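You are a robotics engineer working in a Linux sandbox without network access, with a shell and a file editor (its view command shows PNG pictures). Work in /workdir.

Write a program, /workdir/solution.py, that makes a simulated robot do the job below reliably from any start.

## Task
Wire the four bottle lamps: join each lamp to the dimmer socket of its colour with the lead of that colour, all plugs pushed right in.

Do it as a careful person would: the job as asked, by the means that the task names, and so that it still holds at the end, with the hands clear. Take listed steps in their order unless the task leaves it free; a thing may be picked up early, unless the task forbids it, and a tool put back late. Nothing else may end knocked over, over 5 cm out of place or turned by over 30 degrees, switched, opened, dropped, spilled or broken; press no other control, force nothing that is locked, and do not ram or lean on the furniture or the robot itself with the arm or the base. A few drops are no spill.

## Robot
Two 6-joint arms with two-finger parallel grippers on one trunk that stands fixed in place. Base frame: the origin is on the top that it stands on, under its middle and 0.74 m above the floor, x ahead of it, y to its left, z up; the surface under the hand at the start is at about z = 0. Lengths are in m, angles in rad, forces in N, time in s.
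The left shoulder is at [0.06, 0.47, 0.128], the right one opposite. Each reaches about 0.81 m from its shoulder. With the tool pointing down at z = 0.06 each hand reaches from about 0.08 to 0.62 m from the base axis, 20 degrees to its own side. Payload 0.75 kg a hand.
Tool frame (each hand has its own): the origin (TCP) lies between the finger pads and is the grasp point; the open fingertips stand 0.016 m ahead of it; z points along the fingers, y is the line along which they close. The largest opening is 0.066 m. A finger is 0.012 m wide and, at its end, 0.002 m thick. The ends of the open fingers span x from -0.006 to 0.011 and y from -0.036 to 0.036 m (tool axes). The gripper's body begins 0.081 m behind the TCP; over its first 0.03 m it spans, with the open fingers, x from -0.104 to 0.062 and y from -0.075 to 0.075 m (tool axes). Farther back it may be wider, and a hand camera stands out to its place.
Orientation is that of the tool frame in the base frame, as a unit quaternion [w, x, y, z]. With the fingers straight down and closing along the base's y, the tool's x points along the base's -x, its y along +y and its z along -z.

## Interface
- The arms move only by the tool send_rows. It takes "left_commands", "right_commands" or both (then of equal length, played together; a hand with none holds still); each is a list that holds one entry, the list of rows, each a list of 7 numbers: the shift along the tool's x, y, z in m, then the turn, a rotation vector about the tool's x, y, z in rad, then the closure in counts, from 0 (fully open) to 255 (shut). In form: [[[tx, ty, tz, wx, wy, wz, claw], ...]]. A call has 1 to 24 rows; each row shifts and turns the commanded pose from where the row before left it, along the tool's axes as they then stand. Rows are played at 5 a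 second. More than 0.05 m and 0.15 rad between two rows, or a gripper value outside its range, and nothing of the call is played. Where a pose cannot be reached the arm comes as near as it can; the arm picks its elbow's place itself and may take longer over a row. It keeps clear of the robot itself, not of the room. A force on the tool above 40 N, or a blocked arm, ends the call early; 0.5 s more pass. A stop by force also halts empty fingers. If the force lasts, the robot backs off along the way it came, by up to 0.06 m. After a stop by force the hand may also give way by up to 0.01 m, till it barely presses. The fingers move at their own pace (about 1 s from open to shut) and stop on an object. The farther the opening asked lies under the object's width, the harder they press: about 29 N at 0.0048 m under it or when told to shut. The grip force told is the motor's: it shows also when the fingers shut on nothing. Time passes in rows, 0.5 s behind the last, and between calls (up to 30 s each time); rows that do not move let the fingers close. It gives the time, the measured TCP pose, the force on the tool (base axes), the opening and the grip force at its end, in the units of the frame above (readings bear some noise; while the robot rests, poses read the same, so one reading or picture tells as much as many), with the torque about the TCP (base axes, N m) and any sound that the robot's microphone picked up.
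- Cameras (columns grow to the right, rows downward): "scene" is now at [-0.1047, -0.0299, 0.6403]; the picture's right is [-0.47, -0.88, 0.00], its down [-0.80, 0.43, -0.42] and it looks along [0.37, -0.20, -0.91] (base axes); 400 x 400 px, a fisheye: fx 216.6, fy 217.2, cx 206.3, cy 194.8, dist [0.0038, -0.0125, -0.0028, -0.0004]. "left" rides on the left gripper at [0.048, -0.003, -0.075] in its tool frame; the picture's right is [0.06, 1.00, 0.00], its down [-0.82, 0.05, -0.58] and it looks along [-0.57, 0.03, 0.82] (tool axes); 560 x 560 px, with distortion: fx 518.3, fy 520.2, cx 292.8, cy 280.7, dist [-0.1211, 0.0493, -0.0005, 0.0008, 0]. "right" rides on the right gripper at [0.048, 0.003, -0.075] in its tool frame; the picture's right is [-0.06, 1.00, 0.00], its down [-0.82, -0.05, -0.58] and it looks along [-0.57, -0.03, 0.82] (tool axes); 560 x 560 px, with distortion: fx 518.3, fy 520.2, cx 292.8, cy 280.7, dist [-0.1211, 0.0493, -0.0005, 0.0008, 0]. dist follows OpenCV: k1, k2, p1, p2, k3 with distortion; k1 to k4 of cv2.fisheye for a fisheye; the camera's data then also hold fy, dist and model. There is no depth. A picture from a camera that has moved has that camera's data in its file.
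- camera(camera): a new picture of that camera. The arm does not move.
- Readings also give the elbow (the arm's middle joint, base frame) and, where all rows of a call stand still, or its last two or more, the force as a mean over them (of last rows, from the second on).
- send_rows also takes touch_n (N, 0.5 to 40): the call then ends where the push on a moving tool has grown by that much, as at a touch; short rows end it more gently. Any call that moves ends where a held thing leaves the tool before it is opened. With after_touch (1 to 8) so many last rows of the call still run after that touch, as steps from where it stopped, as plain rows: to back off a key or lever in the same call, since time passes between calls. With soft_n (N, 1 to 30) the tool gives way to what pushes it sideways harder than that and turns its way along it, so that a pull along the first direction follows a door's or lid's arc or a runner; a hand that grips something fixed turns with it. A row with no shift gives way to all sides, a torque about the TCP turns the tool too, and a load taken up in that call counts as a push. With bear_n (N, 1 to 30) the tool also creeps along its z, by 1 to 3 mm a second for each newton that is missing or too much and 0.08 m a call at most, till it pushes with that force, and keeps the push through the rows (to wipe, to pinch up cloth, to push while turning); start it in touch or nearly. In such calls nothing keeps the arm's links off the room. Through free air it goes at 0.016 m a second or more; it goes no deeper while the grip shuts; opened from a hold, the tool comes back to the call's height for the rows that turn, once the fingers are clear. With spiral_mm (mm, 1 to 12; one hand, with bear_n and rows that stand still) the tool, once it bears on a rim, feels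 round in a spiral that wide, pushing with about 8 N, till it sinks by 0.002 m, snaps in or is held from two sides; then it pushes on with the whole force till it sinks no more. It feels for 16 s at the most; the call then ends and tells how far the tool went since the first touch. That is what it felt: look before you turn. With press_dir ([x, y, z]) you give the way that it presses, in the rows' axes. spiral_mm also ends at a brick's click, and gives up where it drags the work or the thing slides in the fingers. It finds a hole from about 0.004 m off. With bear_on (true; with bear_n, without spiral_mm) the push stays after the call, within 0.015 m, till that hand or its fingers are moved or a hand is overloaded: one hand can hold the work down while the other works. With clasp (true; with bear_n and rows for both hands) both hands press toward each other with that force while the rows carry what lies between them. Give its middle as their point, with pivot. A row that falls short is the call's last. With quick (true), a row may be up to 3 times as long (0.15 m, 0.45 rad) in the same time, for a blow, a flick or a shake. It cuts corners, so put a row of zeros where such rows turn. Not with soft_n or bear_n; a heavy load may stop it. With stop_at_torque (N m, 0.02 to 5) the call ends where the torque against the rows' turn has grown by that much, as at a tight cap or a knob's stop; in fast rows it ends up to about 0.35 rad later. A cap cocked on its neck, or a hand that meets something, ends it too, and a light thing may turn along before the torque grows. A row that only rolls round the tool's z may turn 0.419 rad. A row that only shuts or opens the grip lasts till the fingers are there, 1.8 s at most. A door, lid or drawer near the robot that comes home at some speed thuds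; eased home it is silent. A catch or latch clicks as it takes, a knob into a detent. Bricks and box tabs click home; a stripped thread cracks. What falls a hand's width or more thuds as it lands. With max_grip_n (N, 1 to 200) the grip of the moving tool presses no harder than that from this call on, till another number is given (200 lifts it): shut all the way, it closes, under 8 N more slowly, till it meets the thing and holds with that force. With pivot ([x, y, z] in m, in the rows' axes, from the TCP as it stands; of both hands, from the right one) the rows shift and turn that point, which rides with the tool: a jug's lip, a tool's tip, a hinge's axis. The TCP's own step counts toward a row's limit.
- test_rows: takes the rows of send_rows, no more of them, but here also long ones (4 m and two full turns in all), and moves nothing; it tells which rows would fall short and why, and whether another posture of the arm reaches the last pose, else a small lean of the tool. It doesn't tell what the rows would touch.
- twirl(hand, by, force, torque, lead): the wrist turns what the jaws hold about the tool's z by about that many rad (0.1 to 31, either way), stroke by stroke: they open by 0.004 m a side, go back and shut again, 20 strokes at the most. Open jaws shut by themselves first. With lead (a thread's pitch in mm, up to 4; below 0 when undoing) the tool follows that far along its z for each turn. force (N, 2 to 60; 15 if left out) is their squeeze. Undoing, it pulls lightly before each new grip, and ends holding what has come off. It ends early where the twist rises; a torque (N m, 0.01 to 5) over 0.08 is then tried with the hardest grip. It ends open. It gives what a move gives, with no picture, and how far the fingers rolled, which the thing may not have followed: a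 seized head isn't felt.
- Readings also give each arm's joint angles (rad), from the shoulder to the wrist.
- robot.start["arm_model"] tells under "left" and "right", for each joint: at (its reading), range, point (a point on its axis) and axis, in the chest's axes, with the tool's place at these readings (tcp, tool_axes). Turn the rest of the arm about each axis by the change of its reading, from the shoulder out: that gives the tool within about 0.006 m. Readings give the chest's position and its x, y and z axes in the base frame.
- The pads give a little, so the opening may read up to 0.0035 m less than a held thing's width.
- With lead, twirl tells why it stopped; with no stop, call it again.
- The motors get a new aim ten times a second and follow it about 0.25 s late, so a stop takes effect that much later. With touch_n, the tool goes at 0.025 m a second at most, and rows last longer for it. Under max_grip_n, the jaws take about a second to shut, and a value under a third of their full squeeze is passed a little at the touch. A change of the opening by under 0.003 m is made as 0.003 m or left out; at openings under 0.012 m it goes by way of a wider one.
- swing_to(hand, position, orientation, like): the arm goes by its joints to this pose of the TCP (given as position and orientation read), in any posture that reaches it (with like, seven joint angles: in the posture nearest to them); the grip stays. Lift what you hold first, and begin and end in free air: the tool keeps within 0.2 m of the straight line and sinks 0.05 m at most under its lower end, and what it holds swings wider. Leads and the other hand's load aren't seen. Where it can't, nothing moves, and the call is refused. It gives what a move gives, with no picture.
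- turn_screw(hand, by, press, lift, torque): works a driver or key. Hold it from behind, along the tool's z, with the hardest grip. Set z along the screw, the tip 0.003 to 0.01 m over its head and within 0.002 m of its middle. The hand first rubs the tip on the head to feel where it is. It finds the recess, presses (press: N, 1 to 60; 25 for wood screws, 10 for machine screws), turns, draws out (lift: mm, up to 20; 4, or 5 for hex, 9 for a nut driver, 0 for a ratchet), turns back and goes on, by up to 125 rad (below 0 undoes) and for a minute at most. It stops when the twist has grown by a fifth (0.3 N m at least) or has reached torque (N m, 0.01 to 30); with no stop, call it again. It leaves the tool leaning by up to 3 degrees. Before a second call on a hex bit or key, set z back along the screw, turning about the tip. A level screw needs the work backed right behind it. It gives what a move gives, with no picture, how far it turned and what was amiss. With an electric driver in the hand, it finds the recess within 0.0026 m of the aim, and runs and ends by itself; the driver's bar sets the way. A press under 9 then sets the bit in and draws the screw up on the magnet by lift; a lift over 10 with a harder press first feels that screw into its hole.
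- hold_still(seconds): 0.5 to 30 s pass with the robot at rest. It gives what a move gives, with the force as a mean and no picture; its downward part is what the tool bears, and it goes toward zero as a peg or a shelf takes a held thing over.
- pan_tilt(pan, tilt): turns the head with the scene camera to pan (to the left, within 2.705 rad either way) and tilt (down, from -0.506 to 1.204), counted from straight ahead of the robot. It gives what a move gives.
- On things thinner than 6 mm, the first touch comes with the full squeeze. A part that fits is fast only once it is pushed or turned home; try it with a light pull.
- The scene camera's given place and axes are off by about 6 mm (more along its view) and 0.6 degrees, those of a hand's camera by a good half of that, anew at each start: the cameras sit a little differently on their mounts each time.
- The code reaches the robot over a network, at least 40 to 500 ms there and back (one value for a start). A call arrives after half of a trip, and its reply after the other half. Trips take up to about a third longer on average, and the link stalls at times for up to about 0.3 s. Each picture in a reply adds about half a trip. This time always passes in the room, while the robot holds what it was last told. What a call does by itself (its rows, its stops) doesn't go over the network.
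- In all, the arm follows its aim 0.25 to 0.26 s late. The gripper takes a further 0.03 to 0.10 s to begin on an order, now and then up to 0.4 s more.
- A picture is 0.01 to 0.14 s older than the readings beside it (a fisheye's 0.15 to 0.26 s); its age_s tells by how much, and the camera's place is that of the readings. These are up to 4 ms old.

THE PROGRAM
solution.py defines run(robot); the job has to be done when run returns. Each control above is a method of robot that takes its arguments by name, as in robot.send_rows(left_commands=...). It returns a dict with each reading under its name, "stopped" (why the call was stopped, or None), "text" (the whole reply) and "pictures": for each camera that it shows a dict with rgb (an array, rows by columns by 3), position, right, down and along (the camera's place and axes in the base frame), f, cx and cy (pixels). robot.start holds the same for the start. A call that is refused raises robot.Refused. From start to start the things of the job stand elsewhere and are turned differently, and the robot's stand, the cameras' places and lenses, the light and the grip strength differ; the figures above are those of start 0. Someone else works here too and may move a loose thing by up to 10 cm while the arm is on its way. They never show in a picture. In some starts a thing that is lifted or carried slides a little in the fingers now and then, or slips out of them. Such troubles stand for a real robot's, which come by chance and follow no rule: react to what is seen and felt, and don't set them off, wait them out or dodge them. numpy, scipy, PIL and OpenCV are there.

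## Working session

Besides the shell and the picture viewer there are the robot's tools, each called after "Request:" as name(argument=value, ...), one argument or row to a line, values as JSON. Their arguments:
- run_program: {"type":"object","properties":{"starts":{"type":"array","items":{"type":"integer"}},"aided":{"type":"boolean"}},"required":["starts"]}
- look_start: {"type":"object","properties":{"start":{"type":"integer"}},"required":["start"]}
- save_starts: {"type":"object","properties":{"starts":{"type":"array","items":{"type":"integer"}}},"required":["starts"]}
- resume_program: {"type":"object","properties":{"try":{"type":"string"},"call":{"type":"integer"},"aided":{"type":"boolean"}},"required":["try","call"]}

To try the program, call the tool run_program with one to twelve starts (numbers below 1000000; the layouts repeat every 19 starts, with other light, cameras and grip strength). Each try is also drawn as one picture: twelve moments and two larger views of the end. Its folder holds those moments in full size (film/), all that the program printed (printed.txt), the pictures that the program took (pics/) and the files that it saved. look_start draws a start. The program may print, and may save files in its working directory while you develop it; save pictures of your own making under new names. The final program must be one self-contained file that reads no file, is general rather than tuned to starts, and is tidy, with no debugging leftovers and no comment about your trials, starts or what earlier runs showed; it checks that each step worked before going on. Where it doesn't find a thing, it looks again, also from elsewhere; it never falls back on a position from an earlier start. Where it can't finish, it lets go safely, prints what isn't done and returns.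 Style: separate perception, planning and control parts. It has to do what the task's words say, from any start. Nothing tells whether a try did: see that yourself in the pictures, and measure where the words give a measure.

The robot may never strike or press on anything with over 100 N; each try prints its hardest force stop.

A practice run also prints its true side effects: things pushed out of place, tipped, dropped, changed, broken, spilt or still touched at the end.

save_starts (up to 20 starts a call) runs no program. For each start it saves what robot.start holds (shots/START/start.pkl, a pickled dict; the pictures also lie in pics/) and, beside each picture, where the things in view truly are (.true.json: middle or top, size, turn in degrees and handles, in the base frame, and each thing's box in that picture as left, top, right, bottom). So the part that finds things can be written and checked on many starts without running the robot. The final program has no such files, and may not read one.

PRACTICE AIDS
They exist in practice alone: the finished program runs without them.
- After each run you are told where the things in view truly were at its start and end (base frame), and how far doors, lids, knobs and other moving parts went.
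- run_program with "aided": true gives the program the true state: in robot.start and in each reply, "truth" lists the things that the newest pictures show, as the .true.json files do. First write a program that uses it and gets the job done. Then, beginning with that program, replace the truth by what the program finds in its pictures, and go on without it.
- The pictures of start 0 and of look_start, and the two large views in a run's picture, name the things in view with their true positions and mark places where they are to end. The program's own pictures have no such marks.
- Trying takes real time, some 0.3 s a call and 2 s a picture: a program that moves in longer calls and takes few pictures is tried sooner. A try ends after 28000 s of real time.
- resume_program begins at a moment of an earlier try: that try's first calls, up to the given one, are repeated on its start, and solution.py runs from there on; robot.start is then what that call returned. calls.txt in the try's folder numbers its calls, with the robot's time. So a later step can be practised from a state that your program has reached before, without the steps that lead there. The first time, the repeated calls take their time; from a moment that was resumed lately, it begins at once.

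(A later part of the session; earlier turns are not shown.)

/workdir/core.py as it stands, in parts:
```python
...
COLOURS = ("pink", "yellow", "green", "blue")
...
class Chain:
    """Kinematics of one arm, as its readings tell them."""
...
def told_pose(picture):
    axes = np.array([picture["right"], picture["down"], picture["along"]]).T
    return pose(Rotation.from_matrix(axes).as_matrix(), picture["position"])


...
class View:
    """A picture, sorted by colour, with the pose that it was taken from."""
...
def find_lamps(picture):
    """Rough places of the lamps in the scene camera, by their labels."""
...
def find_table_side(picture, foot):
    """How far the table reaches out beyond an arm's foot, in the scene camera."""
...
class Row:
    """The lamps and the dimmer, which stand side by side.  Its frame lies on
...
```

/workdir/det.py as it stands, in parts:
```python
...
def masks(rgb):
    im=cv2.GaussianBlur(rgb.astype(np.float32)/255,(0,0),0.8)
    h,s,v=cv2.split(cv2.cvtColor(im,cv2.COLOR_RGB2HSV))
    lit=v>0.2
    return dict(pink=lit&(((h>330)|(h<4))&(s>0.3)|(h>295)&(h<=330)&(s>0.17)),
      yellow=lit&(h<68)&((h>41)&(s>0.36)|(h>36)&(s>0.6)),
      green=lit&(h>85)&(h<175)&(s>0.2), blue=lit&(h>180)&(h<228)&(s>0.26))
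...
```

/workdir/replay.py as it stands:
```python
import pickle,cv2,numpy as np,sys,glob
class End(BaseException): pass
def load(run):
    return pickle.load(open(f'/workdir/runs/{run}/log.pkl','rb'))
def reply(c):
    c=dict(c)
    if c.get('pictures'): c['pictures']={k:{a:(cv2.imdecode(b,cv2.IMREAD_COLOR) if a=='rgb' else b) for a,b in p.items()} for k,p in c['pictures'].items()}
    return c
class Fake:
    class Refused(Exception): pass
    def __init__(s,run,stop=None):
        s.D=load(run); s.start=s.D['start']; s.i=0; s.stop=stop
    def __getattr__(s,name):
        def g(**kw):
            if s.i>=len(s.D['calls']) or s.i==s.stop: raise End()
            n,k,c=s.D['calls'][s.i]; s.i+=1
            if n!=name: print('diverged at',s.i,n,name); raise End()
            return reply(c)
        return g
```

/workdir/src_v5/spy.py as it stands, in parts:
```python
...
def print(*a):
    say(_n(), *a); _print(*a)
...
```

```bash
cd /workdir && cat src/e_task.py && cat src/d_control.py
```

```text
# --------------------------------------------------------------------------
# The job
# --------------------------------------------------------------------------

class Job:
    """The skills that the job is made of, and their order."""

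    MOST_STEPS = 40
    ATTEMPTS = ((0, 0, 25), (0, 0, 28), (0, -0.002, 28),        # aim aside and up (m), hardest push (N)
                (0, 0.002, 28), (0.002, 0, 31), (-0.002, 0, 31))

    def __init__(self, robot):
        self.robot = robot
        self.arm = self.room = self.row = self.fingers = None
        self.sockets, self.tried = {}, []
        self.plugged = {}       # socket -> how many pops had been heard when its plug snapped in
        self.retreat = None     # where to lay down what the hand holds

    # ---- moving and looking

    def go(self, goal, held=None, pace=0.03):
        arm = self.arm
        fingers = finger_points(max(arm.opening, arm.width), held)
        found = route(arm.body, self.room, arm.q, goal, fingers)
        if found is None:
            raise Setback("there is no free way")
        arm.move(*found[0], pace=pace)

    def look_at(self, target, distance, tilts, turn=0, roll=0):
        """Pictures of a place given in the row's axes: one, or none if no viewpoint is in reach."""
        arm = self.arm
        arm.opening = FULL_OPENING
        target = apply(self.row.frame, target)
        for tool in islice(viewpoints(arm.body, self.room, target, distance, tilts, turn, roll), 3):
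            try:
                self.go(tool)
                if arm.width < FULL_OPENING - 0.002:
                    arm.set_fingers(FULL_OPENING)
                return [arm.look()]
            except Setback:
                continue
        return []

    def sweep(self, beyond, count):
        """Places along the row, beginning at the end that the hand is nearer to."""
        places = np.linspace(self.row.ends[0] - beyond, self.row.ends[1] + beyond, count)
        return places[::-1] if within(self.row.frame, self.arm.tool[:3, 3])[1] > 0 else places

    # ---- finding the sockets

    def find_row(self):
        """Find the lamps roughly with the head camera and choose the nearer arm."""
        robot = self.robot
        pan, tilt = robot.start["head pan, tilt"]
        picture = robot.start["pictures"]["scene"]
        for turn in (0.0, -0.5, 0.5):
            if find_lamps(picture) is None:
                robot.pan_tilt(pan=pan + turn, tilt=tilt - 0.15)
                picture = robot.camera(camera="scene")["pictures"]["scene"]
        lamps = find_lamps(picture)
        if lamps is None:
            raise Setback("the lamps are not to be seen")
        self.arm = Arm(robot, "left" if lamps[:, 1].mean() > 0 else "right")
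        self.arm.chain.side_room = max(find_table_side(picture, self.arm.chain.points[0]) - 0.022, 0.115)
        self.set_row(lamps, 0.02)

    def set_row(self, lamps, doubt):
        foot = self.arm.chain.points[0]
        self.row = Row(lamps, foot)
        self.room = Room(self.row, foot, doubt)

    def calibrate(self):
        """Look at the sockets from far and near till all are placed."""
        arm = self.arm
        calibration, views = Calibration(arm.body, arm.lens), []

        def take_in(new_views, doubt):
            views.extend(new_views)
            for view in new_views:
                calibration.note_sockets(view)
            if len(calibration.sightings) < 6:
                return np.inf
            self.fingers, calibration.fingertips = find_fingers(views) or (None, None)
            miss = calibration.update()
            arm.body = calibration.body
            lamps = [place for name, place in calibration.places.items() if name[1] == "lamp"]
            if len(lamps) == len(COLOURS):
                self.set_row(np.array(lamps), doubt)
            return miss

        for again in range(3):
            take_in([view for y in self.sweep(0.04 * again - 0.04, 4 + again)
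                     for view in self.look_at((-0.07, y, 0), 0.36, (0, 10, 20))], 0.01)
            ways = zip(self.sweep(-0.05, 6), (20, -10, 15, -15, 0, 10), (0, -12, 12, -8, 12, -6))
            miss = take_in([view for y, turn, roll in ways for view in
                            self.look_at((-0.02, y, 0.03), 0.22 + 0.03 * again, (35, 28, 20), turn, roll)], 0.01)
            if miss < 1.0 and len(calibration.sockets()) == 2 * len(COLOURS) and self.fingers is not None:
                break
        else:
            raise Setback("the sockets could not all be placed")
        for view in views:
            view.camera = arm.body.camera(view.joints)
            calibration.note_plugs(view, self.row)
        take_in([], 0.0)
        self.sockets = calibration.sockets()

    # ---- looking at the leads

    def survey(self, back=0.0):
        """Pictures of the table and the sockets; back looks nearer to the robot."""
        views = [view for y in self.sweep(0.07, 6)
                 for view in self.look_at((-0.125 - back, y, 0), 0.34, (-12, -22, 0, 12, 24))]
        if not views:
            raise Setback("the table is not to be seen")
        return views

    def socket_state(self, name, views):
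        """'empty', 'in', 'hanging', or None where the pictures do not tell."""
        if any(name in view.sockets for view in views):
            return "empty"
        out = standing_out(views, name[0], self.row.seated(self.sockets[name]))
        return None if out is None else "in" if out < 0.005 else "hanging"

    def check_sockets(self, views):
        """Keep as plugged only what still looks so, looking closer where in
        doubt.  Gives the sockets that hold a plug which has not snapped in."""
        states = {name: self.socket_state(name, views) for name in self.sockets}
        for name, pops in list(self.plugged.items()):
            if states[name] in (None, "hanging"):
                place = within(self.row.frame, self.sockets[name]) - [0.02, 0, 0]
                states[name] = self.socket_state(name, self.look_at(place, 0.24, (0, 10, 20)))
            if states[name] == "empty" or states[name] != "in" and self.arm.heard("pop") > pops:
                del self.plugged[name]
        return [name for name, state in states.items() if state in ("in", "hanging") and name not in self.plugged]

    def plan(self, views):
        """Map the table, find the loose plugs and choose the next step."""
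        seated = {colour: [self.row.seated(self.sockets[name]) for name in self.plugged if name[0] == colour]
                  for colour in COLOURS}
        table = Table(views, self.row, self.fingers, seated)
        self.room.update(table, sum(seated.values(), []))
        plugs = {colour: loose_plugs(views, self.row, colour, table, seated[colour]) for colour in COLOURS}
        return Planner(self.arm.body, self.arm.q, self.room, self.sockets, self.plugged, plugs, self.tried).next_step()

    # ---- handling a lead

    def look_again(self, grip):
        """The frame of the plug or cord, as the hand that hovers over it sees it."""
        end, view = grip.end, self.arm.look()
        frame = refind_cord(grip.frame, end.colour, view) if grip.run else refind_plug(end.plug, view)
        if frame is None:
            raise Setback("the %s lead is not where it was" % end.colour)
        return frame

    def take(self, grip):
        """Close the fingers on a plug or a cord."""
        arm, colour = self.arm, grip.end.colour
        arm.set_fingers(grip.opening)
        self.go(shifted(grip.tool, CARRY * UP))
        arm.move(shifted(grip.tool, HOVER * UP), pace=0.012)
        grip.frame = self.look_again(grip)
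        tool = grip.tool
        if not self.room.admits(tool, finger_points(grip.opening), 0.001):
            raise Setback("the %s lead lies too near to something" % colour)
        above = shifted(tool, 0.014 * UP)
        arm.move(above, pace=0.008)
        arm.settle(above, PAD, 0.0015)
        arm.move(tool, pace=0.006, learn=False)
        for _ in range(2):
            miss = arm.miss(tool, PAD)
            if np.linalg.norm(miss[:2]) > 0.002 or miss[2] < -0.001:
                arm.follow([arm.joints_for(shifted(tool, 0.5 * miss * UP))], learn=False)
        if arm.force[2] > 7:        # the fingertips bear on the table
            arm.relax()
        self.retreat = tool
        arm.set_fingers(0.0)
        low, high = CORD_GRIP if grip.run else PLUG_GRIP
        if not low < arm.width < high:
            raise Setback("the grip on the %s lead is %.1f mm wide" % (colour, 1000 * arm.width))

    def release(self, opening):
        """Open the fingers a little and draw them off, upward in their own plane."""
        arm = self.arm
        arm.set_fingers(opening)
        self.retreat = None
        across = arm.tool[:3, 1]
        for away in (0.012, 0.0, -0.01):
            shift = CARRY * UP - away * self.row.inward
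            goal = shifted(arm.tool, shift - (shift @ across) * across)
            if trace(arm.body, arm.q, steps(arm.tool, goal, 0.02, 0.1)):
                arm.move(goal, pace=0.012)
                return

    def shift(self, step):
        self.take(step.grip)
        self.arm.move(*step.way, pace=0.012, learn=False)
        self.release(step.grip.opening)

    def socket_for(self, name, held):
        socket = approach(self.arm.body, self.room, self.sockets[name], held)
        if socket is None:
            raise Setback("the %s plug sits too badly in the fingers for its %s" % name)
        return socket

    def pick_up(self, grip):
        """Lift a plug off the table; gives its frame in the tool's axes."""
        self.take(grip)
        held = grip.held(self.arm.tool)
        self.arm.move(shifted(self.arm.tool, CARRY * UP), pace=0.012)
        return held

    def draw_out(self, name):
        """Take a plug out of the socket that it hangs in; gives its frame in the tool's axes."""
        arm, lying = self.arm, level(PLUG_RADIUS * UP, 0.0)
        held = np.linalg.inv(gripping(shifted(lying, (-0.001, 0, 0)), np.radians(40))) @ lying
        socket = self.socket_for(name, held)
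        tool = presenting(socket, held, -0.003)
        arm.set_fingers(RELEASE)
        self.go(shifted(tool, 0.035 * socket[:3, 2]))
        arm.move(tool, pace=0.006)
        arm.settle(tool, PAD, 0.002)
        arm.set_fingers(0.0)
        if not PLUG_GRIP[0] < arm.width < PLUG_GRIP[1]:
            raise Setback("the %s plug is not in the %s" % name)
        self.retreat = gripping(level((socket[:3, 3] - 0.09 * self.row.inward) * [1, 1, 0], self.row.yaw), 0.3)
        self.draw_back(socket, held)
        return held

    def inspect(self, colour, socket, held):
        """The plug's frame in the tool's axes, as the camera sees it.  Where it
        seems to have moved, it is looked at against other ground as well."""
        arm, sights = self.arm, []
        for back in (0.0, 0.03):
            self.go(shifted(inspecting(socket, held), back * (0.5 * UP - self.row.inward)), held, pace=0.012)
            plug = find_held_plug(arm.look(), colour, arm.tool @ held) if arm.width > PLUG_GRIP[0] else None
            if plug:
                sights.append((plug.quality, np.linalg.inv(arm.tool) @ plug.frame))
                if np.linalg.norm(sights[-1][1][:3, 3] - held[:3, 3]) < 0.002:
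                    return sights[-1][1]
        if not sights:
            raise Setback("the %s plug does not show between the fingers" % colour)
        return max(sights, key=lambda sight: sight[0])[1]

    def plug_in(self, name, held):
        """See how the plug sits in the fingers, and push it into its socket."""
        arm = self.arm
        socket = self.socket_for(name, held)
        self.go(shifted(inspecting(socket, held), 0.02 * UP), held, pace=0.02)
        for aside, up, most in self.ATTEMPTS:
            held = self.inspect(name[0], socket, held)
            socket = self.socket_for(name, held)
            if self.insert(socket @ pose(place=(0, aside, up)), held, most):
                self.plugged[name] = arm.heard("pop")
                self.release(RELEASE)
                return
        raise Setback("the %s plug does not go into the %s" % name)

    def insert(self, socket, held, most):
        """Bring the pin to the socket and push it home; failing that, draw back."""
        arm = self.arm
        self.go(presenting(socket, held, 0.02), held, pace=0.01)
        for gap in (0.013, 0.007, 0.002):
            arm.follow([arm.joints_for(presenting(socket, held, gap))])
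        arm.settle(presenting(socket, held, 0.001), apply(held, PIN_TIP), 0.002)
        if self.push_home(socket, held, most):
            return True
        self.draw_back(socket, held)
        return False

    def depth(self, socket, held):
        return within(socket, apply(self.arm.tool @ held, PIN_TIP))[0]

    def push_home(self, socket, held, most):
        """Push straight and ever harder till the plug snaps in.  Gives up where
        the pin stands on the socket's face or the plug slides in the fingers."""
        arm = self.arm
        snaps = arm.heard("snap")
        arm.push(presenting(socket, held, -0.0015), self.row.inward, 0)
        for force in (6, 11, 15, *range(19, most + 1, 3)):
            depth = self.depth(socket, held)
            missed = force > 22 and depth < 0.4 * PIN_LENGTH
            slipped = depth > PIN_LENGTH + 0.002 or arm.width < PLUG_GRIP[0]
            if arm.heard("snap") > snaps or missed or slipped or np.linalg.norm(arm.force) > 35:
                break
            arm.push(presenting(socket, held, -depth - 0.0005), self.row.inward, force)
        arm.relax()
        return arm.heard("snap") > snaps

    def draw_back(self, socket, held):
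        """Draw the pin straight out of the socket."""
        arm, depth = self.arm, self.depth(socket, held)
        for back in (0.003, 0.007, 0.012, 0.02):
            arm.follow([arm.joints_for(presenting(socket, held, back - depth))], learn=back > 0.01)

    def let_go(self):
        """Lay down whatever the hand holds, and lift the hand off the table."""
        arm = self.arm
        try:
            if self.retreat is not None and arm.width > 0.001 and np.linalg.norm(arm.miss(self.retreat, PAD)) > 0.008:
                if within(self.row.frame, arm.tool[:3, 3])[0] > -0.06:
                    arm.move(shifted(arm.tool, -0.025 * self.row.inward), pace=0.005, learn=False)
                self.go(shifted(self.retreat, CARRY * UP), pace=0.02)
                arm.move(shifted(self.retreat, 0.003 * UP), pace=0.01, learn=False)
        except Setback:
            arm.relax()
        if arm.tool[2, 3] < 0.09 or arm.opening < RELEASE:
            self.release(max(arm.opening, RELEASE))

    # ---- the whole job

    def work(self):
        self.find_row()
        self.calibrate()
        idle = 0
        for _ in range(self.MOST_STEPS):
            try:
                views = self.survey(0.04 * (idle % 3))
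                hanging_in = self.check_sockets(views)
                if len(self.plugged) == len(self.sockets):
                    return
                if hanging_in:
                    self.plug_in(hanging_in[0], self.draw_out(hanging_in[0]))
                    continue
                step = self.plan(views)
                idle = 0 if step else idle + 1
                if idle > 5:
                    return
                if step is None:
                    self.tried.clear()
                    continue
                self.tried.append(step.grip)
                if step.way:
                    self.shift(step)
                else:
                    self.plug_in(step.grip.end.socket, self.pick_up(step.grip))
                    self.tried.pop()
            except (Setback, ValueError) as setback:      # a fit that breaks down raises ValueError
                print("setback:", setback)
                with suppress(Setback):
                    self.let_go()

    def finish(self):
        """Let go and raise the hand clear of everything."""
        if self.arm is not None:
            self.let_go()
            self.arm.opening = FULL_OPENING
            self.go(tool_pose(apply(self.row.frame, (-0.2, 0, 0.26)), self.row.yaw, 0.0))


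def run(robot):
    job = Job(robot)
    for part in (job.work, job.finish):
        try:
            part()
        except Exception as error:      # whatever went wrong, the hand still has to let go
            print("gave up:", error)
    missing = [name for name in product(COLOURS, ("lamp", "dimmer")) if name not in job.plugged]
    for colour, socket in missing:
        print("not done: the %s plug is not in its %s socket" % (colour, socket))
    if not missing:
        print("All four lamps are wired to the dimmer.")


# --------------------------------------------------------------------------
# Control
# --------------------------------------------------------------------------

class Setback(Exception):
    """A step did not work; the job goes on from a new look."""


class Arm:
    """Moves one arm by its true poses, making up for its joints' friction."""

    PLAY = np.array([2.7, 6.0, 8.0, 1.5, 1.5, 1.0]) * 1e-3      # half of each joint's dead band (rad)
    SAG = np.array([0, 13.5, 0, 0, 0, 0]) * 1e-3                 # the band's middle
    PLAY_BY_REACH, SAG_BY_REACH = 0.027, -0.063                  # what the shoulder adds for each m of reach
    STIFFNESS = np.array([200, 200, 250, 100, 130, 1000.0])      # N m per rad

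    def __init__(self, robot, side):
        self.robot, self.side = robot, side
        self.chain = Chain(robot.start, side)
        picture = robot.start["pictures"][side]
        self.lens = Lens(picture)
        self.body = Body(self.chain, np.linalg.inv(self.chain.home) @ told_pose(picture))
        self.sounds = []
        self.read(robot.start)
        self.aim = self.q.copy()        # the commanded pose, as joint angles
        self.lead = np.zeros(6)         # how far the joints lately trailed more than expected
        self.opening = FULL_OPENING

    def read(self, reply):
        q = np.array(reply[self.side + "_joint angles"])[self.chain.used]
        miss = reply[self.side + "_position"] - self.chain.tool(q)[:3, 3]
        self.q = q + np.linalg.pinv(self.chain.jacobian(q)[:3]) @ miss
        self.width = reply[self.side + "_gripper_width"]
        self.force = np.array(reply[self.side + "_force"])
        self.sounds += [line for line in reply["text"].splitlines() if line.startswith("heard")]

    def heard(self, sound):
        """How often that sound has been heard so far."""
        return sum(line.count(sound) for line in self.sounds)

    @property
    def tool(self):
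        return self.body.tool(self.q)

    def look(self):
        picture = self.robot.camera(camera=self.side)["pictures"][self.side]
        self.q = self.chain.refined(self.q, told_pose(picture) @ np.linalg.inv(self.body.told_mount))
        return View(picture, self.body.camera(self.q), self.q)

    def rows(self, aims):
        claw = int(round(255 * (1 - self.opening / FULL_OPENING)))
        poses = self.chain.tool(np.array([self.aim] + list(aims)))
        moves = np.linalg.inv(poses[:-1]) @ poses[1:]
        turns = Rotation.from_matrix(moves[:, :3, :3]).as_rotvec()
        return {self.side + "_commands": [[row + [claw] for row in np.c_[moves[:, :3, 3], turns].tolist()]]}

    def play(self, aims, check=False):
        """Command these joint angles, one set a row."""
        for first in range(0, len(aims), 24):
            part = aims[first:first + 24]
            try:
                if check and "fall short" in self.robot.test_rows(**self.rows(part))["text"]:
                    raise Setback("the way is out of the arm's reach")
                reply = self.robot.send_rows(**self.rows(part))
            except self.robot.Refused as refusal:
                raise Setback("a move was refused: %s" % refusal)
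            self.read(reply)
            if reply["stopped"] or "out of reach" in reply["text"]:
                self.aim, self.lead = self.q.copy(), np.zeros(6)
                raise Setback(reply["stopped"] or "the arm fell short")
            self.aim = part[-1]

    def aim_for(self, q, way):
        """What to command so that joints that move this way (1, -1 or 0) come to q."""
        reach = abs(self.chain.jacobian(q)[2, 1]) * np.eye(6)[1]
        return q + self.lead + self.SAG + self.SAG_BY_REACH * reach + way * (self.PLAY + self.PLAY_BY_REACH * reach)

    def follow(self, path, learn=True, check=False):
        """Go through these joint angles, leading each joint by its dead band."""
        aims, way = [], np.zeros(6)
        for last, q in zip([self.q] + path, path):
            way = np.where(np.abs(q - last) > 3e-4, np.sign(q - last), way)
            aims.append(self.aim_for(q, way))
        self.play(aims, check)
        if learn:
            self.lead = np.clip(self.lead + 0.7 * np.abs(way) * (path[-1] - self.q), -0.03, 0.03)

    def move(self, *goals, pace=0.03, learn=True):
        """Go through these poses in straight lines, easing into the last."""
        poses = [p for a, b in zip([self.tool, *goals], goals) for p in steps(a, b, pace, 0.11)]
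        before = ([self.tool] + poses)[-2]
        poses[-1:] = [between(before, goals[-1], part) for part in (0.6, 0.9, 1.0)]
        path = trace(self.body, self.q, poses, -0.01)
        if path is None:
            raise Setback("a pose is out of the arm's reach")
        self.follow(path, learn, check=len(path) > 6)

    def miss(self, goal, point):
        return apply(goal, point) - apply(self.tool, point)

    def settle(self, goal, point, near, tries=3):
        """Bring a point of the tool's frame to within near of where the goal has it."""
        for _ in range(tries):
            if np.linalg.norm(self.miss(goal, point)) < near:
                break
            self.follow([self.joints_for(goal)])

    def joints_for(self, goal):
        path = trace(self.body, self.q, [goal], -0.01)
        if path is None:
            raise Setback("a pose is out of the arm's reach")
        return path[0]

    def push(self, goal, direction, force):
        """Go to the goal in a direction and bear that way with the force."""
        q = self.joints_for(goal)
        slope = self.body.jacobian(q)
        way = np.sign(np.linalg.lstsq(slope, np.r_[direction, 0, 0, 0], rcond=None)[0])
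        self.play([self.aim_for(q, way) + slope[:3].T @ (force * direction) / self.STIFFNESS])

    def relax(self):
        self.play([self.aim_for(self.q, 0)])

    def set_fingers(self, opening):
        self.opening = opening
        self.play([self.aim] * 2)
```

```bash
cd /workdir && sed -n 188,610p src/b_perception.py
```

```text
    dark = ndimage.label(ndimage.binary_opening(value < limit, np.ones((3, 3))))[0]
    left, right = (np.bincount(edge.ravel(), edge.ravel() > 0).argmax() for edge in (dark[:, :20], dark[:, -20:]))
    if not left or not right or left == right:
        return None
    corners = []
    for finger, way in ((left, [0.8, -0.6]), (right, [-0.8, -0.6])):
        pixels = np.argwhere(dark == finger)[:, ::-1]
        corners.append(pixels[np.argsort(pixels @ way)[-4:]].mean(0))
    return ndimage.binary_dilation(np.isin(dark, [left, right]), iterations=5), np.array(corners)


class Row:
    """The lamps and the dimmer, which stand side by side.  Its frame lies on
    the table under the sockets, with x into them."""

    BOTTLE_BACK = 0.035     # from a lamp's socket to its axis
    HALF_BASE = 0.036

    def __init__(self, lamp_sockets, shoulder):
        middle = lamp_sockets.mean(0) * [1, 1, 0]
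        along = np.linalg.svd((lamp_sockets - middle)[:, :2])[2][0]
        inward = np.array([along[1], -along[0], 0.0])
        self.inward = inward * np.sign(inward @ (middle - shoulder))
        self.yaw = yaw_of(self.inward)
        self.frame = level(middle, self.yaw)
        self.bottles = within(self.frame, lamp_sockets)[:, :2] + [self.BOTTLE_BACK, 0]
        self.ends = (self.bottles[:, 1].min() - self.HALF_BASE,
                     self.bottles[:, 1].max() + self.HALF_BASE)

    def seated(self, socket_place):
        """The frame of a plug that is right in."""
        return level(socket_place - PLUG_HALF * self.inward, self.yaw)


def plug_outline(view, frame, flanks):
    """Points on the outline of a plug's body, in its own axes (x toward the
    pin), and the outline's outward normals in the picture."""
    count = 48
    angles = np.tile(np.linspace(0, 2 * np.pi, count, endpoint=False), 2)
    rims = np.c_[np.repeat([-PLUG_HALF, PLUG_HALF], count),
                 PLUG_RADIUS * np.cos(angles), PLUG_RADIUS * np.sin(angles)]
    pixels = view.pixels(apply(frame, rims))
    hull = ConvexHull(pixels, qhull_options="QJ").vertices
    points, normals = [], []
    for a, b in zip(hull, np.roll(hull, -1)):
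        side = pixels[b] - pixels[a]
        if (a < count) != (b < count):
            parts = np.linspace(0.12, 0.88, 10) if flanks else []
        else:
            parts = [0.5] if np.linalg.norm(side) > 0.3 else []
        for part in parts:
            points.append(rims[a] + part * (rims[b] - rims[a]))
            normals.append(unit(np.array([side[1], -side[0]])))
    return np.reshape(points, (-1, 3)), np.reshape(normals, (-1, 2))


def fit_plug(view, colour, guess, spread, reach, flanks=True):
    """Fit a plug's frame to its outline, which is sought within reach.
    spread tells how far it may lie from the guess: shift along its x, y, z
    and turn about its y, z.  Gives the frame and the share of the outline
    that was seen where it should be."""
    def posed(x):
        return guess @ motion(np.r_[x[:3], 0.0, x[3:]])

    def misses(x):
        return ((view.pixels(apply(posed(x), points)) - edges) * normals).sum(1)[seen] / 0.7

    x = np.zeros(5)
    scale = view.lens.focal[0] / np.linalg.norm(guess[:3, 3] - view.camera[:3, 3])
    for part in (1.0, 0.3, 0.0):
        points, normals = plug_outline(view, posed(x), flanks)
        if len(points) < 10:
            return guess, 0.0
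        pixels = view.pixels(apply(posed(x), points))
        offsets = find_edges(view, view.masks[colour], pixels, normals, round(2 + part * reach * scale))
        edges, seen = pixels + offsets[:, None] * normals, np.isfinite(offsets)
        if seen.sum() < 8:
            return guess, 0.0
        x = fit(lambda x: (misses(x), x / spread), x, rounds=4)
    return posed(x), (np.abs(misses(x)) < 2).sum() / len(points)


@dataclass
class Plug:
    colour: str
    frame: np.ndarray       # middle of the body, x toward the pin
    quality: float
    view: View

    @property
    def place(self):
        return self.frame[:3, 3]


def plug_scores(view, colour, places, yaws):
    """How much like a plug the picture looks at each place and heading: a
    thick body with nothing of its colour beside or ahead, and a thin cord behind."""
    axes = heading(yaws)[None]
    rays = unit(places - view.camera[:3, 3])[:, None]
    across = np.cross(axes, rays)
    sine = np.linalg.norm(across, axis=-1, keepdims=True)
    across = across / sine
    end = PLUG_HALF + PLUG_RADIUS * np.sqrt(1 - np.minimum(sine, 1) ** 2) / sine
    others = np.any([mask for name, mask in view.masks.items() if name != colour], 0)
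    shade = np.maximum(view.masks[colour], 0.4 * others)

    def share(image, spots):
        points = np.stack([places[:, None] + along * axes + side * across for along, side in spots], 2)
        return sample(image, view.pixels(points).reshape(len(places), -1, 2)).reshape(points.shape[:3]).mean(2)

    body = share(shade, [(a, s) for a in (-0.011, -0.004, 0.004, 0.011) for s in (-0.0045, 0.0045)])
    cord = share(shade, [(-end - a, 0) for a in (0.002, 0.005, 0.008, 0.011)])
    own = view.masks[colour]
    beside = share(own, [(a, s) for a in (-0.008, 0.0, 0.008) for s in (-0.008, 0.008)])
    neck = share(own, [(-end - a, s) for a in (0.003, 0.008) for s in (-0.0052, 0.0052)])
    ahead = share(own, [(end + a, s) for a in (0.003, 0.007) for s in (-0.002, 0.002)])
    return body + 0.5 * (cord - 1) - 0.6 * beside - 0.4 * neck - 0.4 * ahead


def find_plugs(view, colour, row):
    """The plugs of one colour that lie on the table in front of the row."""
    depth = ndimage.distance_transform_edt(view.masks[colour])
    pixels = np.argwhere(depth > 3)[:, ::-1]
    if not len(pixels):
        return []
    places = view.on_plane(pixels, PLUG_RADIUS * UP)
    distance = within(view.camera, places)[:, 2]
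    radius = depth[depth > 3] * distance / view.lens.focal[0]
    in_front = (view.camera[2, 3] > 0.2 * distance) & (within(row.frame, places)[:, 0] < 0)
    places = places[in_front & (radius > 0.6 * PLUG_RADIUS) & (radius < 1.7 * PLUG_RADIUS)]
    if not len(places):
        return []
    places = places[np.unique(np.round(places[:, :2] / 0.0015), axis=0, return_index=True)[1]]
    yaws = np.radians(np.arange(0, 360, 10))
    scores = plug_scores(view, colour, places, yaws)
    spread = np.array([0.005, 0.005, 1e-4, 0.002, 0.2])
    plugs = []
    while scores.max() > 0.6 and len(plugs) < 4:
        i, j = np.unravel_index(scores.argmax(), scores.shape)
        frame, quality = fit_plug(view, colour, level(places[i], yaws[j]), spread, 0.003)
        if quality > 0.4 and all(np.linalg.norm(frame[:3, 3] - other.place) > 0.009 for other in plugs):
            plugs.append(Plug(colour, frame, quality, view))
        scores[np.linalg.norm(places - places[i], axis=1) < 0.01] = 0
    return plugs


def refind_plug(plug, view):
    """The plug's frame as a second, closer picture shows it, also if it rests
    on something; None if it is not there any more."""
    sight = plug.view.camera[:3, 3] - plug.place
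    spread = np.array([0.002, 0.003, 0.002, 0.1, 0.1])
    fits = [fit_plug(view, plug.colour, shifted(plug.frame, lift * sight / sight[2]), spread, 0.004)
            for lift in (0.0, 0.005, 0.01)]
    frame, quality = max(fits, key=lambda found: found[1])
    return frame if quality > 0.45 else None


def find_held_plug(view, colour, expected):
    """The plug between the fingers, which may have slid or turned there, or None."""
    spread = np.array([0.003, 0.001, 0.002, 0.1, 0.04])
    best = Plug(colour, None, 0.55, view)
    for slide, drop, pitch in product((0, -0.005, 0.005), (0, -0.003, 0.003), (0, -0.25, 0.25)):
        guess = expected @ level((slide, 0, drop), 0, pitch)
        frame, quality = fit_plug(view, colour, guess, spread, 0.0025, flanks=False)
        if quality > best.quality:
            best = Plug(colour, frame, quality, view)
        if quality > 0.72:
            break
    return None if best.frame is None else best


def cord_among(places, place, yaw):
    """The frame of the cord that these places form near one place, with x
    along it and nearest to the heading; None unless a single cord runs there."""
    for _ in range(2):
        near = places[np.linalg.norm((places - place)[:, :2], axis=1) < 0.012]
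        if len(near) < 40:
            return None
        place = near.mean(0)
    spread, axes = np.linalg.svd(near - place, full_matrices=False)[1:]
    if spread[1] > 0.42 * spread[0]:
        return None
    return level(place, yaw_of(axes[0] * (1 if axes[0] @ heading(yaw) > 0 else -1)))


def refind_cord(frame, colour, view):
    """The cord's frame as a second, closer picture shows it, or None."""
    span = np.arange(-0.025, 0.025, 0.001)
    places = apply(frame, np.stack(np.meshgrid(span, span, 0.0), -1).reshape(-1, 3))
    own = sample(view.masks[colour], view.pixels(places)) > 0.5
    return cord_among(places[own], frame[:3, 3], yaw_of(frame[:3, 0]))


def standing_out(views, colour, seated):
    """By how much the plug in a socket stands farther out than one that is
    right in, told by where its thick body ends; None if no plug shows there."""
    step, thick = 0.0005, 0.0095
    back, aside = np.meshgrid(np.arange(0.006, 0.032, step), np.arange(-0.014, 0.014, step), indexing="ij")
    axis, middle = seated[:3, 0], seated[:3, 3]
    found = []
    for view in views:
        ray = unit(middle - view.camera[:3, 3])
        across = np.cross(axis, ray)
        pixels = view.pixels(middle - back[..., None] * axis + aside[..., None] * unit(across))
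        colours = sample(view.image, pixels)
        plug = colours[:8, np.abs(aside[0]) < 0.003].mean((0, 1))
        ground = np.where(aside[..., None] < 0, colours[:, :1], colours[:, -1:])
        unlike_ground = ((colours - ground) * (plug - ground)).sum(2) > 0.25 * ((plug - ground) ** 2).sum(2)
        own = (sample(view.masks[colour], pixels) > 0.5) & unlike_ground
        body = ndimage.binary_erosion(own, np.ones((1, round(thick / step)))).any(1)
        if view.holds(pixels).all() and body[0] and not body.all():
            rim = np.sqrt(PLUG_RADIUS ** 2 - thick ** 2 / 4) * (axis @ ray) / np.linalg.norm(across)
            found.append(back[body.argmin(), 0] - rim - PLUG_HALF)
    return float(np.median(found)) if found else None


def mosaic(views, layers, fingers, places):
    """One layer for each view, sampled at these places, each in the view that
    sees it most steeply; NaN where none does."""
    steepest = np.zeros(places.shape[:2])
    out = np.full(places.shape[:2] + layers[0].shape[2:], np.nan, np.float32)
    for view, layer in zip(views, layers):
        pixels = view.pixels(places)
        steep = unit(view.camera[:3, 3] - places)[..., 2]
        better = view.holds(pixels) & (sample(fingers, pixels) < 0.5) & (steep > steepest)
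        steepest[better], out[better] = steep[better], sample(layer, pixels)[better]
    return out


class Table:
    """A map of what lies in front of the row: the leads by colour, and
    anything else that is not bare table.  seated gives, for each colour, the
    frames of the plugs that are in."""

    CELL = 0.001

    def __init__(self, views, row, fingers, seated):
        self.row = row
        x = np.arange(-0.34, self.CELL, self.CELL)
        y = np.arange(row.ends[0] - 0.28, row.ends[1] + 0.28, self.CELL)
        self.corner = np.array([x[0], y[0]])
        self.places = apply(row.frame, np.stack(np.meshgrid(x, y, ARCH[1][-1], indexing="ij"), -1)[:, :, 0])
        picture = mosaic(views, [cv2.blur(view.image, (3, 3)) for view in views], fingers, self.places)
        self.seen = np.isfinite(picture[..., 0])
        tint = picture / (picture.sum(2, keepdims=True) + 1e-3)
        odd = np.linalg.norm(tint - np.median(tint[self.seen], 0), axis=2) > 0.075
        core = self.distances(~np.pad(odd | ~self.seen, 1))[1:-1, 1:-1] > 0.018     # a thing may be half hidden
        from_core = self.distances(core & (cv2.blur(odd.astype(np.float32), (33, 33)) > 0.25))
        self.clutter = from_core < 0.018
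        self.leads = {}
        for colour in COLOURS:
            rise = np.zeros(self.seen.shape)
            for frame in seated[colour]:
                aside = np.abs(y - within(row.frame, frame[:3, 3])[1])
                share = np.clip((0.03 - 0.45 * x[:, None] - aside) / 0.02, 0, 1)
                rise = np.maximum(rise, share * (np.interp(-x, *ARCH) - ARCH[1][-1])[:, None])
            places = self.places + rise[..., None] * UP
            lead = mosaic(views, [view.masks[colour] for view in views], fingers, places) > 0.5
            self.leads[colour] = lead & (from_core > 0.024)
        self.others = {colour: np.any([lead for name, lead in self.leads.items() if name != colour], 0)
                       for colour in COLOURS}
        self.arches = self.drawn([self.cord_from(colour, frame)[:13] for colour in COLOURS for frame in seated[colour]])

    def cells(self, points):
        """Index of the cells under these points."""
        index = np.round((within(self.row.frame, points)[..., :2] - self.corner) / self.CELL).astype(int)
        return tuple(np.moveaxis(np.clip(index, 0, np.array(self.seen.shape) - 1), -1, 0))

    def distances(self, mask):
        """How far each cell is from the mask."""
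        far = cv2.distanceTransform((~mask).astype(np.uint8), cv2.DIST_L2, cv2.DIST_MASK_PRECISE)
        return np.minimum(far * self.CELL, 1.0)

    def free_beside(self, colour, frame, radius):
        """How far to the right and to the left of a plug's or cord's axis the
        fingertips find no other lead."""
        x, y = np.meshgrid(np.arange(-0.010, 0.007, self.CELL), np.arange(0, 0.02, self.CELL))
        free = []
        for side in (-1, 1):
            cells = self.cells(apply(frame, np.stack([x, side * y, 0 * x], -1)))
            own = self.leads[colour][cells] & (y > radius + 0.005)
            free.append(y[own | self.others[colour][cells] | ~self.seen[cells]].min(initial=0.02))
        return np.array(free)

    def drawn(self, lines):
        """The mask of cords along these lines of points."""
        corners = [np.array(self.cells(line)[::-1], np.int32).T.copy() for line in lines]
        return cv2.polylines(np.zeros(self.seen.shape, np.uint8), corners, False, 1, 4) > 0

    def in_strip(self, mask, frame, back, ahead, half):
        x, y = np.meshgrid(np.arange(back, ahead, self.CELL), np.arange(-half, half, self.CELL))
        return mask[self.cells(apply(frame, np.stack([x, y, 0 * x], -1)))].sum() > 5

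    def near_arch(self, frame, half):
        """Whether a plugged cord stands high within so far beside a plug or cord."""
        return self.in_strip(self.arches, frame, -0.035, 0.025, half)

    def overhung(self, colour, frame):
        """Whether a cord passes over this plug or cord and would be lifted with it."""
        return self.near_arch(frame, 0.015) or self.in_strip(self.others[colour], frame, -PLUG_HALF, 0.026, 0.0045)

    def covering(self, colour):
        """The colours of the leads that cross over this one."""
        gaps = closed(self.leads[colour], 8) & ~self.leads[colour]
        return {name for name, lead in self.leads.items() if (lead & gaps).sum() > 5}

    def cord_from(self, colour, frame):
        """Points along a lead, from a frame backward: the smoothest line that
        keeps to its colour, if need be passing under other things."""
        own = cv2.blur(self.leads[colour].astype(np.float32), (3, 3))
        worth = np.maximum(2 * own - 1, np.where(self.others[colour] | ~self.seen, -0.2, -1))
        worth = np.pad(worth[1:-1, 1:-1], 1, constant_values=-1)
        turns = np.radians([0, 7, -7, 15, -15, 26, -26, 40, -40, 60, -60])
        lines, yaws, scores = frame[None, None, :3, 3], np.array([yaw_of(-frame[:3, 0])]), np.zeros(1)
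        best, best_score = lines[0], 0.0
        for _ in range(round((CORD_LENGTH + 2 * PLUG_HALF) / LINK)):
            yaw = yaws[:, None] + turns
            spots = [lines[:, -1:] + part * LINK * heading(yaw) for part in (0.3, 0.65, 1.0)]
            gain = np.mean([worth[self.cells(spot)] for spot in spots], 0)
            again = np.linalg.norm(spots[-1][:, :, None] - lines[:, None], axis=3).min(2) < 0.7 * LINK
            score = (scores[:, None] + np.where(again, -0.5, gain) - 1.2 * turns ** 2).ravel()
            order = np.argsort(-score)
            state = np.c_[spots[-1].reshape(-1, 3)[:, :2] / 0.002, yaw.ravel() / 0.2].round()
            keep = order[np.sort(np.unique(state[order], axis=0, return_index=True)[1])[:150]]
            lines = np.concatenate([lines[keep // len(turns)], spots[-1].reshape(-1, 1, 3)[keep]], 1)
            yaws, scores = yaw.ravel()[keep], score[keep]
            if scores[0] > best_score:
                best, best_score = lines[0], scores[0]
        return best * [1, 1, 0] + ARCH[1][-1] * UP

    def far_end(self, colour, frame):
        """The frame of the last that shows of a lead, following it from a frame backward."""
        line = self.cord_from(colour, frame)
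        return level(line[-1], yaw_of(line[-1] - line[-3])) if len(line) > 3 else None

    def some_cord(self, colour):
        """A frame on the longest piece of a lead, or None."""
        pieces = ndimage.label(self.leads[colour], np.ones((3, 3)))[0]
        places = self.places[pieces == np.bincount(pieces.ravel(), pieces.ravel() > 0).argmax()]
        frames = (cord_among(places, place, self.row.yaw) for place in places[::40] if pieces.any())
        return next((frame for frame in frames if frame is not None), None)


def loose_plugs(views, row, colour, table, seated):
    """The plugs of a lead that lie on the table; seated are the frames of those that are in."""
    def is_seated(plug):
        eye = plug.view.camera[:3, 3]
        return any(np.linalg.norm(np.cross(frame[:3, 3] - eye, unit(plug.place - eye))) < 0.016
                   for frame in seated)

    def merit(plug):
        return plug.quality + 0.3 * unit(plug.view.camera[:3, 3] - plug.place)[2]

    plugs = []
    for plug in sorted((p for view in views for p in find_plugs(view, colour, row)), key=merit, reverse=True):
        offsets = [np.abs(within(other.frame, plug.place)[:2]) for other in plugs]
        if (all(along > 0.025 or across > 0.01 for along, across in offsets)
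                and not is_seated(plug) and not table.clutter[table.cells(plug.place)]):
            plugs.append(plug)
    return plugs[:2 - len(seated)]


class Calibration:
    """Fits the arm's errors and the sockets' places to all that its camera saw."""

    def __init__(self, body, lens):
        self.body, self.lens = body, lens
        self.sightings = []     # (joint angles, landmark, pixel)
        self.places = {}        # landmark -> place
        self.fingertips = None

    def note(self, view, landmark, pixel, height):
        """A landmark at a known height was seen at this pixel."""
        self.sightings.append((view.joints, landmark, pixel))
        if landmark not in self.places:
            self.places[landmark] = view.on_plane(pixel, height * UP)[0]

    def note_sockets(self, view):
        for socket, pixel in view.sockets.items():
            self.note(view, socket, pixel, SOCKET_HEIGHT)

    def note_plugs(self, view, row):
        for colour in COLOURS:
            for plug in find_plugs(view, colour, row):
                if plug.quality < 0.7:
                    continue
                known = [mark for mark, place in self.places.items()
                         if mark[0] == colour and np.linalg.norm(place - plug.place) < 0.02]
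                mark = known[0] if known else (colour, len(self.places))
                self.note(view, mark, view.pixels(plug.place), PLUG_RADIUS)

    def update(self):
        """Refit; gives the usual miss in pixels."""
        marks = list(self.places)
        joints, seen, pixels = zip(*self.sightings)
        joints, pixels = np.array(joints), np.array(pixels)
        which = [marks.index(mark) for mark in seen]
        heights = np.array([self.places[mark][2] for mark in marks])
        tips = TIP_CORNER * [[1, -1, 1], [1, 1, 1]]

        def unpack(x):
            return self.body.with_errors(x[:18]), np.c_[x[18:].reshape(-1, 2), heights]

        def residuals(x):
            body, places = unpack(x)
            cameras = body.camera(joints)
            local = np.einsum("na,nab->nb", places[which] - cameras[:, :3, 3], cameras[:, :3, :3])
            prior = x[:18] / Body.SPREAD
            if self.fingertips is not None:
                prior = np.r_[prior, (self.lens.pixels(within(body.mount, tips)) - self.fingertips).ravel() / 2]
            return (self.lens.pixels(local) - pixels).ravel() / 1.5, prior

        x = fit(residuals, np.r_[self.body.errors, np.ravel([self.places[m][:2] for m in marks])], 20)
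        self.body, places = unpack(x)
        self.places = dict(zip(marks, places))
        return float(1.5 * np.median(np.abs(residuals(x)[0])))

    def sockets(self):
        """The sockets that were seen more than once."""
        seen = [mark for _, mark, _ in self.sightings]
        return {mark: place for mark, place in self.places.items()
                if mark[1] in ("lamp", "dimmer") and seen.count(mark) > 1}
```

```bash
cd /workdir && cat > t_scene.py <<'EOF'
import glob,pickle,numpy as np
from core import *
import replay
rows=[];names=[]
starts=[(p,pickle.load(open(p,'rb'))) for p in sorted(glob.glob('shots/*/start.pkl'))]
starts+=[(r,replay.load(r[5:])['start']) for r in sorted(glob.glob('runs/01[6-9]_*'))]
for p,s in starts:
    pic=s['pictures']['scene']; L=find_lamps(pic)
    if L is None: print(p,'no lamps'); continue
    ch=Chain(s,'right'); row=Row(L,ch.points[0]); side=find_table_side(pic,ch.points[0])
    y0=-0.21 if abs(row.frame[1,3]+0.21)<abs(row.frame[1,3]+0.16) else -0.16
    true=(-y0+0.475)+ch.points[0][1]
    r=(len(L),row.frame[0,3]*1000,(row.frame[1,3]-y0)*1000,np.degrees(row.yaw),(row.ends[1]-row.ends[0])*1000,(side-true)*1000,y0)
    rows.append(r)
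    if r[0]<4 or abs(r[1]-435)>25 or abs(r[2])>22 or abs(r[3])>4 or abs(r[4]-530)>50 or abs(r[5])>20:
        print(p,np.round(r,2),np.round(L[:,:2]*1000).tolist())
R=np.array(rows); np.set_printoptions(precision=1,suppress=True)
print(len(R),'n x dy yaw len side-err'); print(R.min(0)); print(np.median(R,0)); print(R.max(0))
EOF
python3 t_scene.py
```

```text
shots/14/start.pkl [ 4.0000e+00  4.6463e+02 -7.0800e+00  2.1300e+00  5.2312e+02  2.2100e+01
 -2.1000e-01] [[457.0, 7.0], [458.0, -81.0], [472.0, -444.0], [471.0, -350.0]]
shots/30006/start.pkl [ 4.0000e+00  3.7849e+02  7.8080e+01  1.8740e+01  7.0409e+02  5.2000e+01
 -1.6000e-01] [[435.0, 13.0], [433.0, -74.0], [440.0, -428.0], [207.0, 161.0]]
shots/30017/start.pkl [ 4.0000e+00  4.6011e+02 -1.6200e+00  9.0000e-01  5.1426e+02  5.9000e+00
 -2.1000e-01] [[457.0, 9.0], [457.0, -76.0], [462.0, -433.0], [464.0, -345.0]]
shots/30019/start.pkl [ 4.0000e+00  4.2128e+02  2.2270e+01  1.4800e+00  5.0333e+02 -2.2000e+01
 -2.1000e-01] [[417.0, 28.0], [417.0, -59.0], [429.0, -404.0], [423.0, -316.0]]
shots/30022/start.pkl [ 4.0000e+00  3.7230e+02  8.7630e+01  1.9840e+01  6.8934e+02  3.2000e+01
 -1.6000e-01] [[421.0, 20.0], [425.0, -61.0], [441.0, -410.0], [203.0, 161.0]]
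shots/30030/start.pkl [ 4.0000e+00  4.0811e+02 -2.3730e+01  9.2000e-01  4.8645e+02  8.0000e+00
 -1.6000e-01] [[407.0, 23.0], [403.0, -59.0], [412.0, -391.0], [411.0, -308.0]]
shots/30031/start.pkl no lamps
shots/30032/start.pkl [ 3.0000e+00  4.4415e+02  2.3810e+01  1.4900e+00  4.2653e+02  6.4000e+01
 -1.6000e-01] [[443.0, 12.0], [440.0, -79.0], [450.0, -342.0]]
shots/30034/start.pkl [ 4.0000e+00  4.2396e+02 -2.4480e+01  1.1100e+00  4.9432e+02  1.6100e+01
 -1.6000e-01] [[420.0, 26.0], [422.0, -56.0], [428.0, -396.0], [426.0, -312.0]]
shots/30035/start.pkl [ 4.0000e+00  4.3866e+02  2.2420e+01  8.2000e-01  5.1366e+02 -2.6100e+01
 -2.1000e-01] [[440.0, 31.0], [432.0, -57.0], [443.0, -410.0], [440.0, -314.0]]
runs/016_start23 [ 4.0000e+00  4.4382e+02  2.3360e+01  9.9000e-01  5.1917e+02 -1.8100e+01
 -2.1000e-01] [[442.0, 38.0], [439.0, -53.0], [449.0, -410.0], [445.0, -322.0]]
runs/017_start29 [ 4.0000e+00  4.3623e+02  1.1320e+01  3.9000e-01  4.9766e+02 -2.1900e+01
 -2.1000e-01] [[435.0, 15.0], [436.0, -71.0], [438.0, -410.0], [436.0, -329.0]]
runs/017_start33 [ 4.0000e+00  4.2526e+02  1.2580e+01  1.2000e+00  4.9886e+02 -2.1900e+01
 -2.1000e-01] [[421.0, 15.0], [422.0, -70.0], [431.0, -412.0], [427.0, -323.0]]
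runs/017_start35 [ 4.0000e+00  4.3342e+02  1.9810e+01  3.9000e-01  5.0397e+02 -2.6000e+01
 -2.1000e-01] [[431.0, 26.0], [434.0, -59.0], [435.0, -406.0], [434.0, -322.0]]
runs/018_start2040 [ 4.0000e+00  4.3577e+02  1.3790e+01  4.5000e-01  5.0865e+02 -2.0000e+01
 -1.6000e-01] [[436.0, 72.0], [432.0, -17.0], [437.0, -365.0], [438.0, -275.0]]
runs/018_start6044 [ 4.0000e+00  3.6043e+02  8.2980e+01  1.8790e+01  6.8176e+02  3.2200e+01
 -1.6000e-01] [[413.0, 14.0], [410.0, -69.0], [422.0, -410.0], [198.0, 157.0]]
runs/019_start113 [ 4.0000e+00  4.3927e+02  2.0560e+01  1.2200e+00  5.0750e+02 -2.6200e+01
 -2.1000e-01] [[434.0, 26.0], [438.0, -59.0], [445.0, -409.0], [441.0, -317.0]]
96 n x dy yaw len side-err
[  3.  360.4 -24.5  -0.1 426.5 -26.2  -0.2]
[  4.  435.9   6.2   1.2 508.8  -2.1  -0.2]
[  4.  464.6  87.6  19.8 704.1  64.   -0.2]
```

```bash
cd /workdir && cat > v_scene.py <<'EOF'
import sys,pickle,numpy as np,cv2
from core import *
ims=[]
for n in sys.argv[1:]:
    s=pickle.load(open(f'shots/{n}/start.pkl','rb')); pic=s['pictures']['scene']
    v=View(pic,told_pose(pic)); im=pic['rgb'].copy(); m=np.zeros_like(im)
    for c,col in zip(COLOURS,[(255,100,200),(255,255,0),(0,255,0),(0,120,255)]): m[v.masks[c]]=col
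    a=np.vstack([im,m]); cv2.putText(a,n,(5,20),0,0.6,(255,255,255),2); ims.append(a)
    print(n,s['head pan, tilt'])
cv2.imwrite('/tmp/scene.png',cv2.resize(np.hstack(ims),None,fx=1.2,fy=1.2)[...,::-1])
EOF
python3 v_scene.py 30006 30022 30031 30032
```

```text
30006 [-0.518, 1.201]
30022 [-0.634, 0.756]
30031 [-0.703, 1.201]
30032 [-0.496, 0.71]
```

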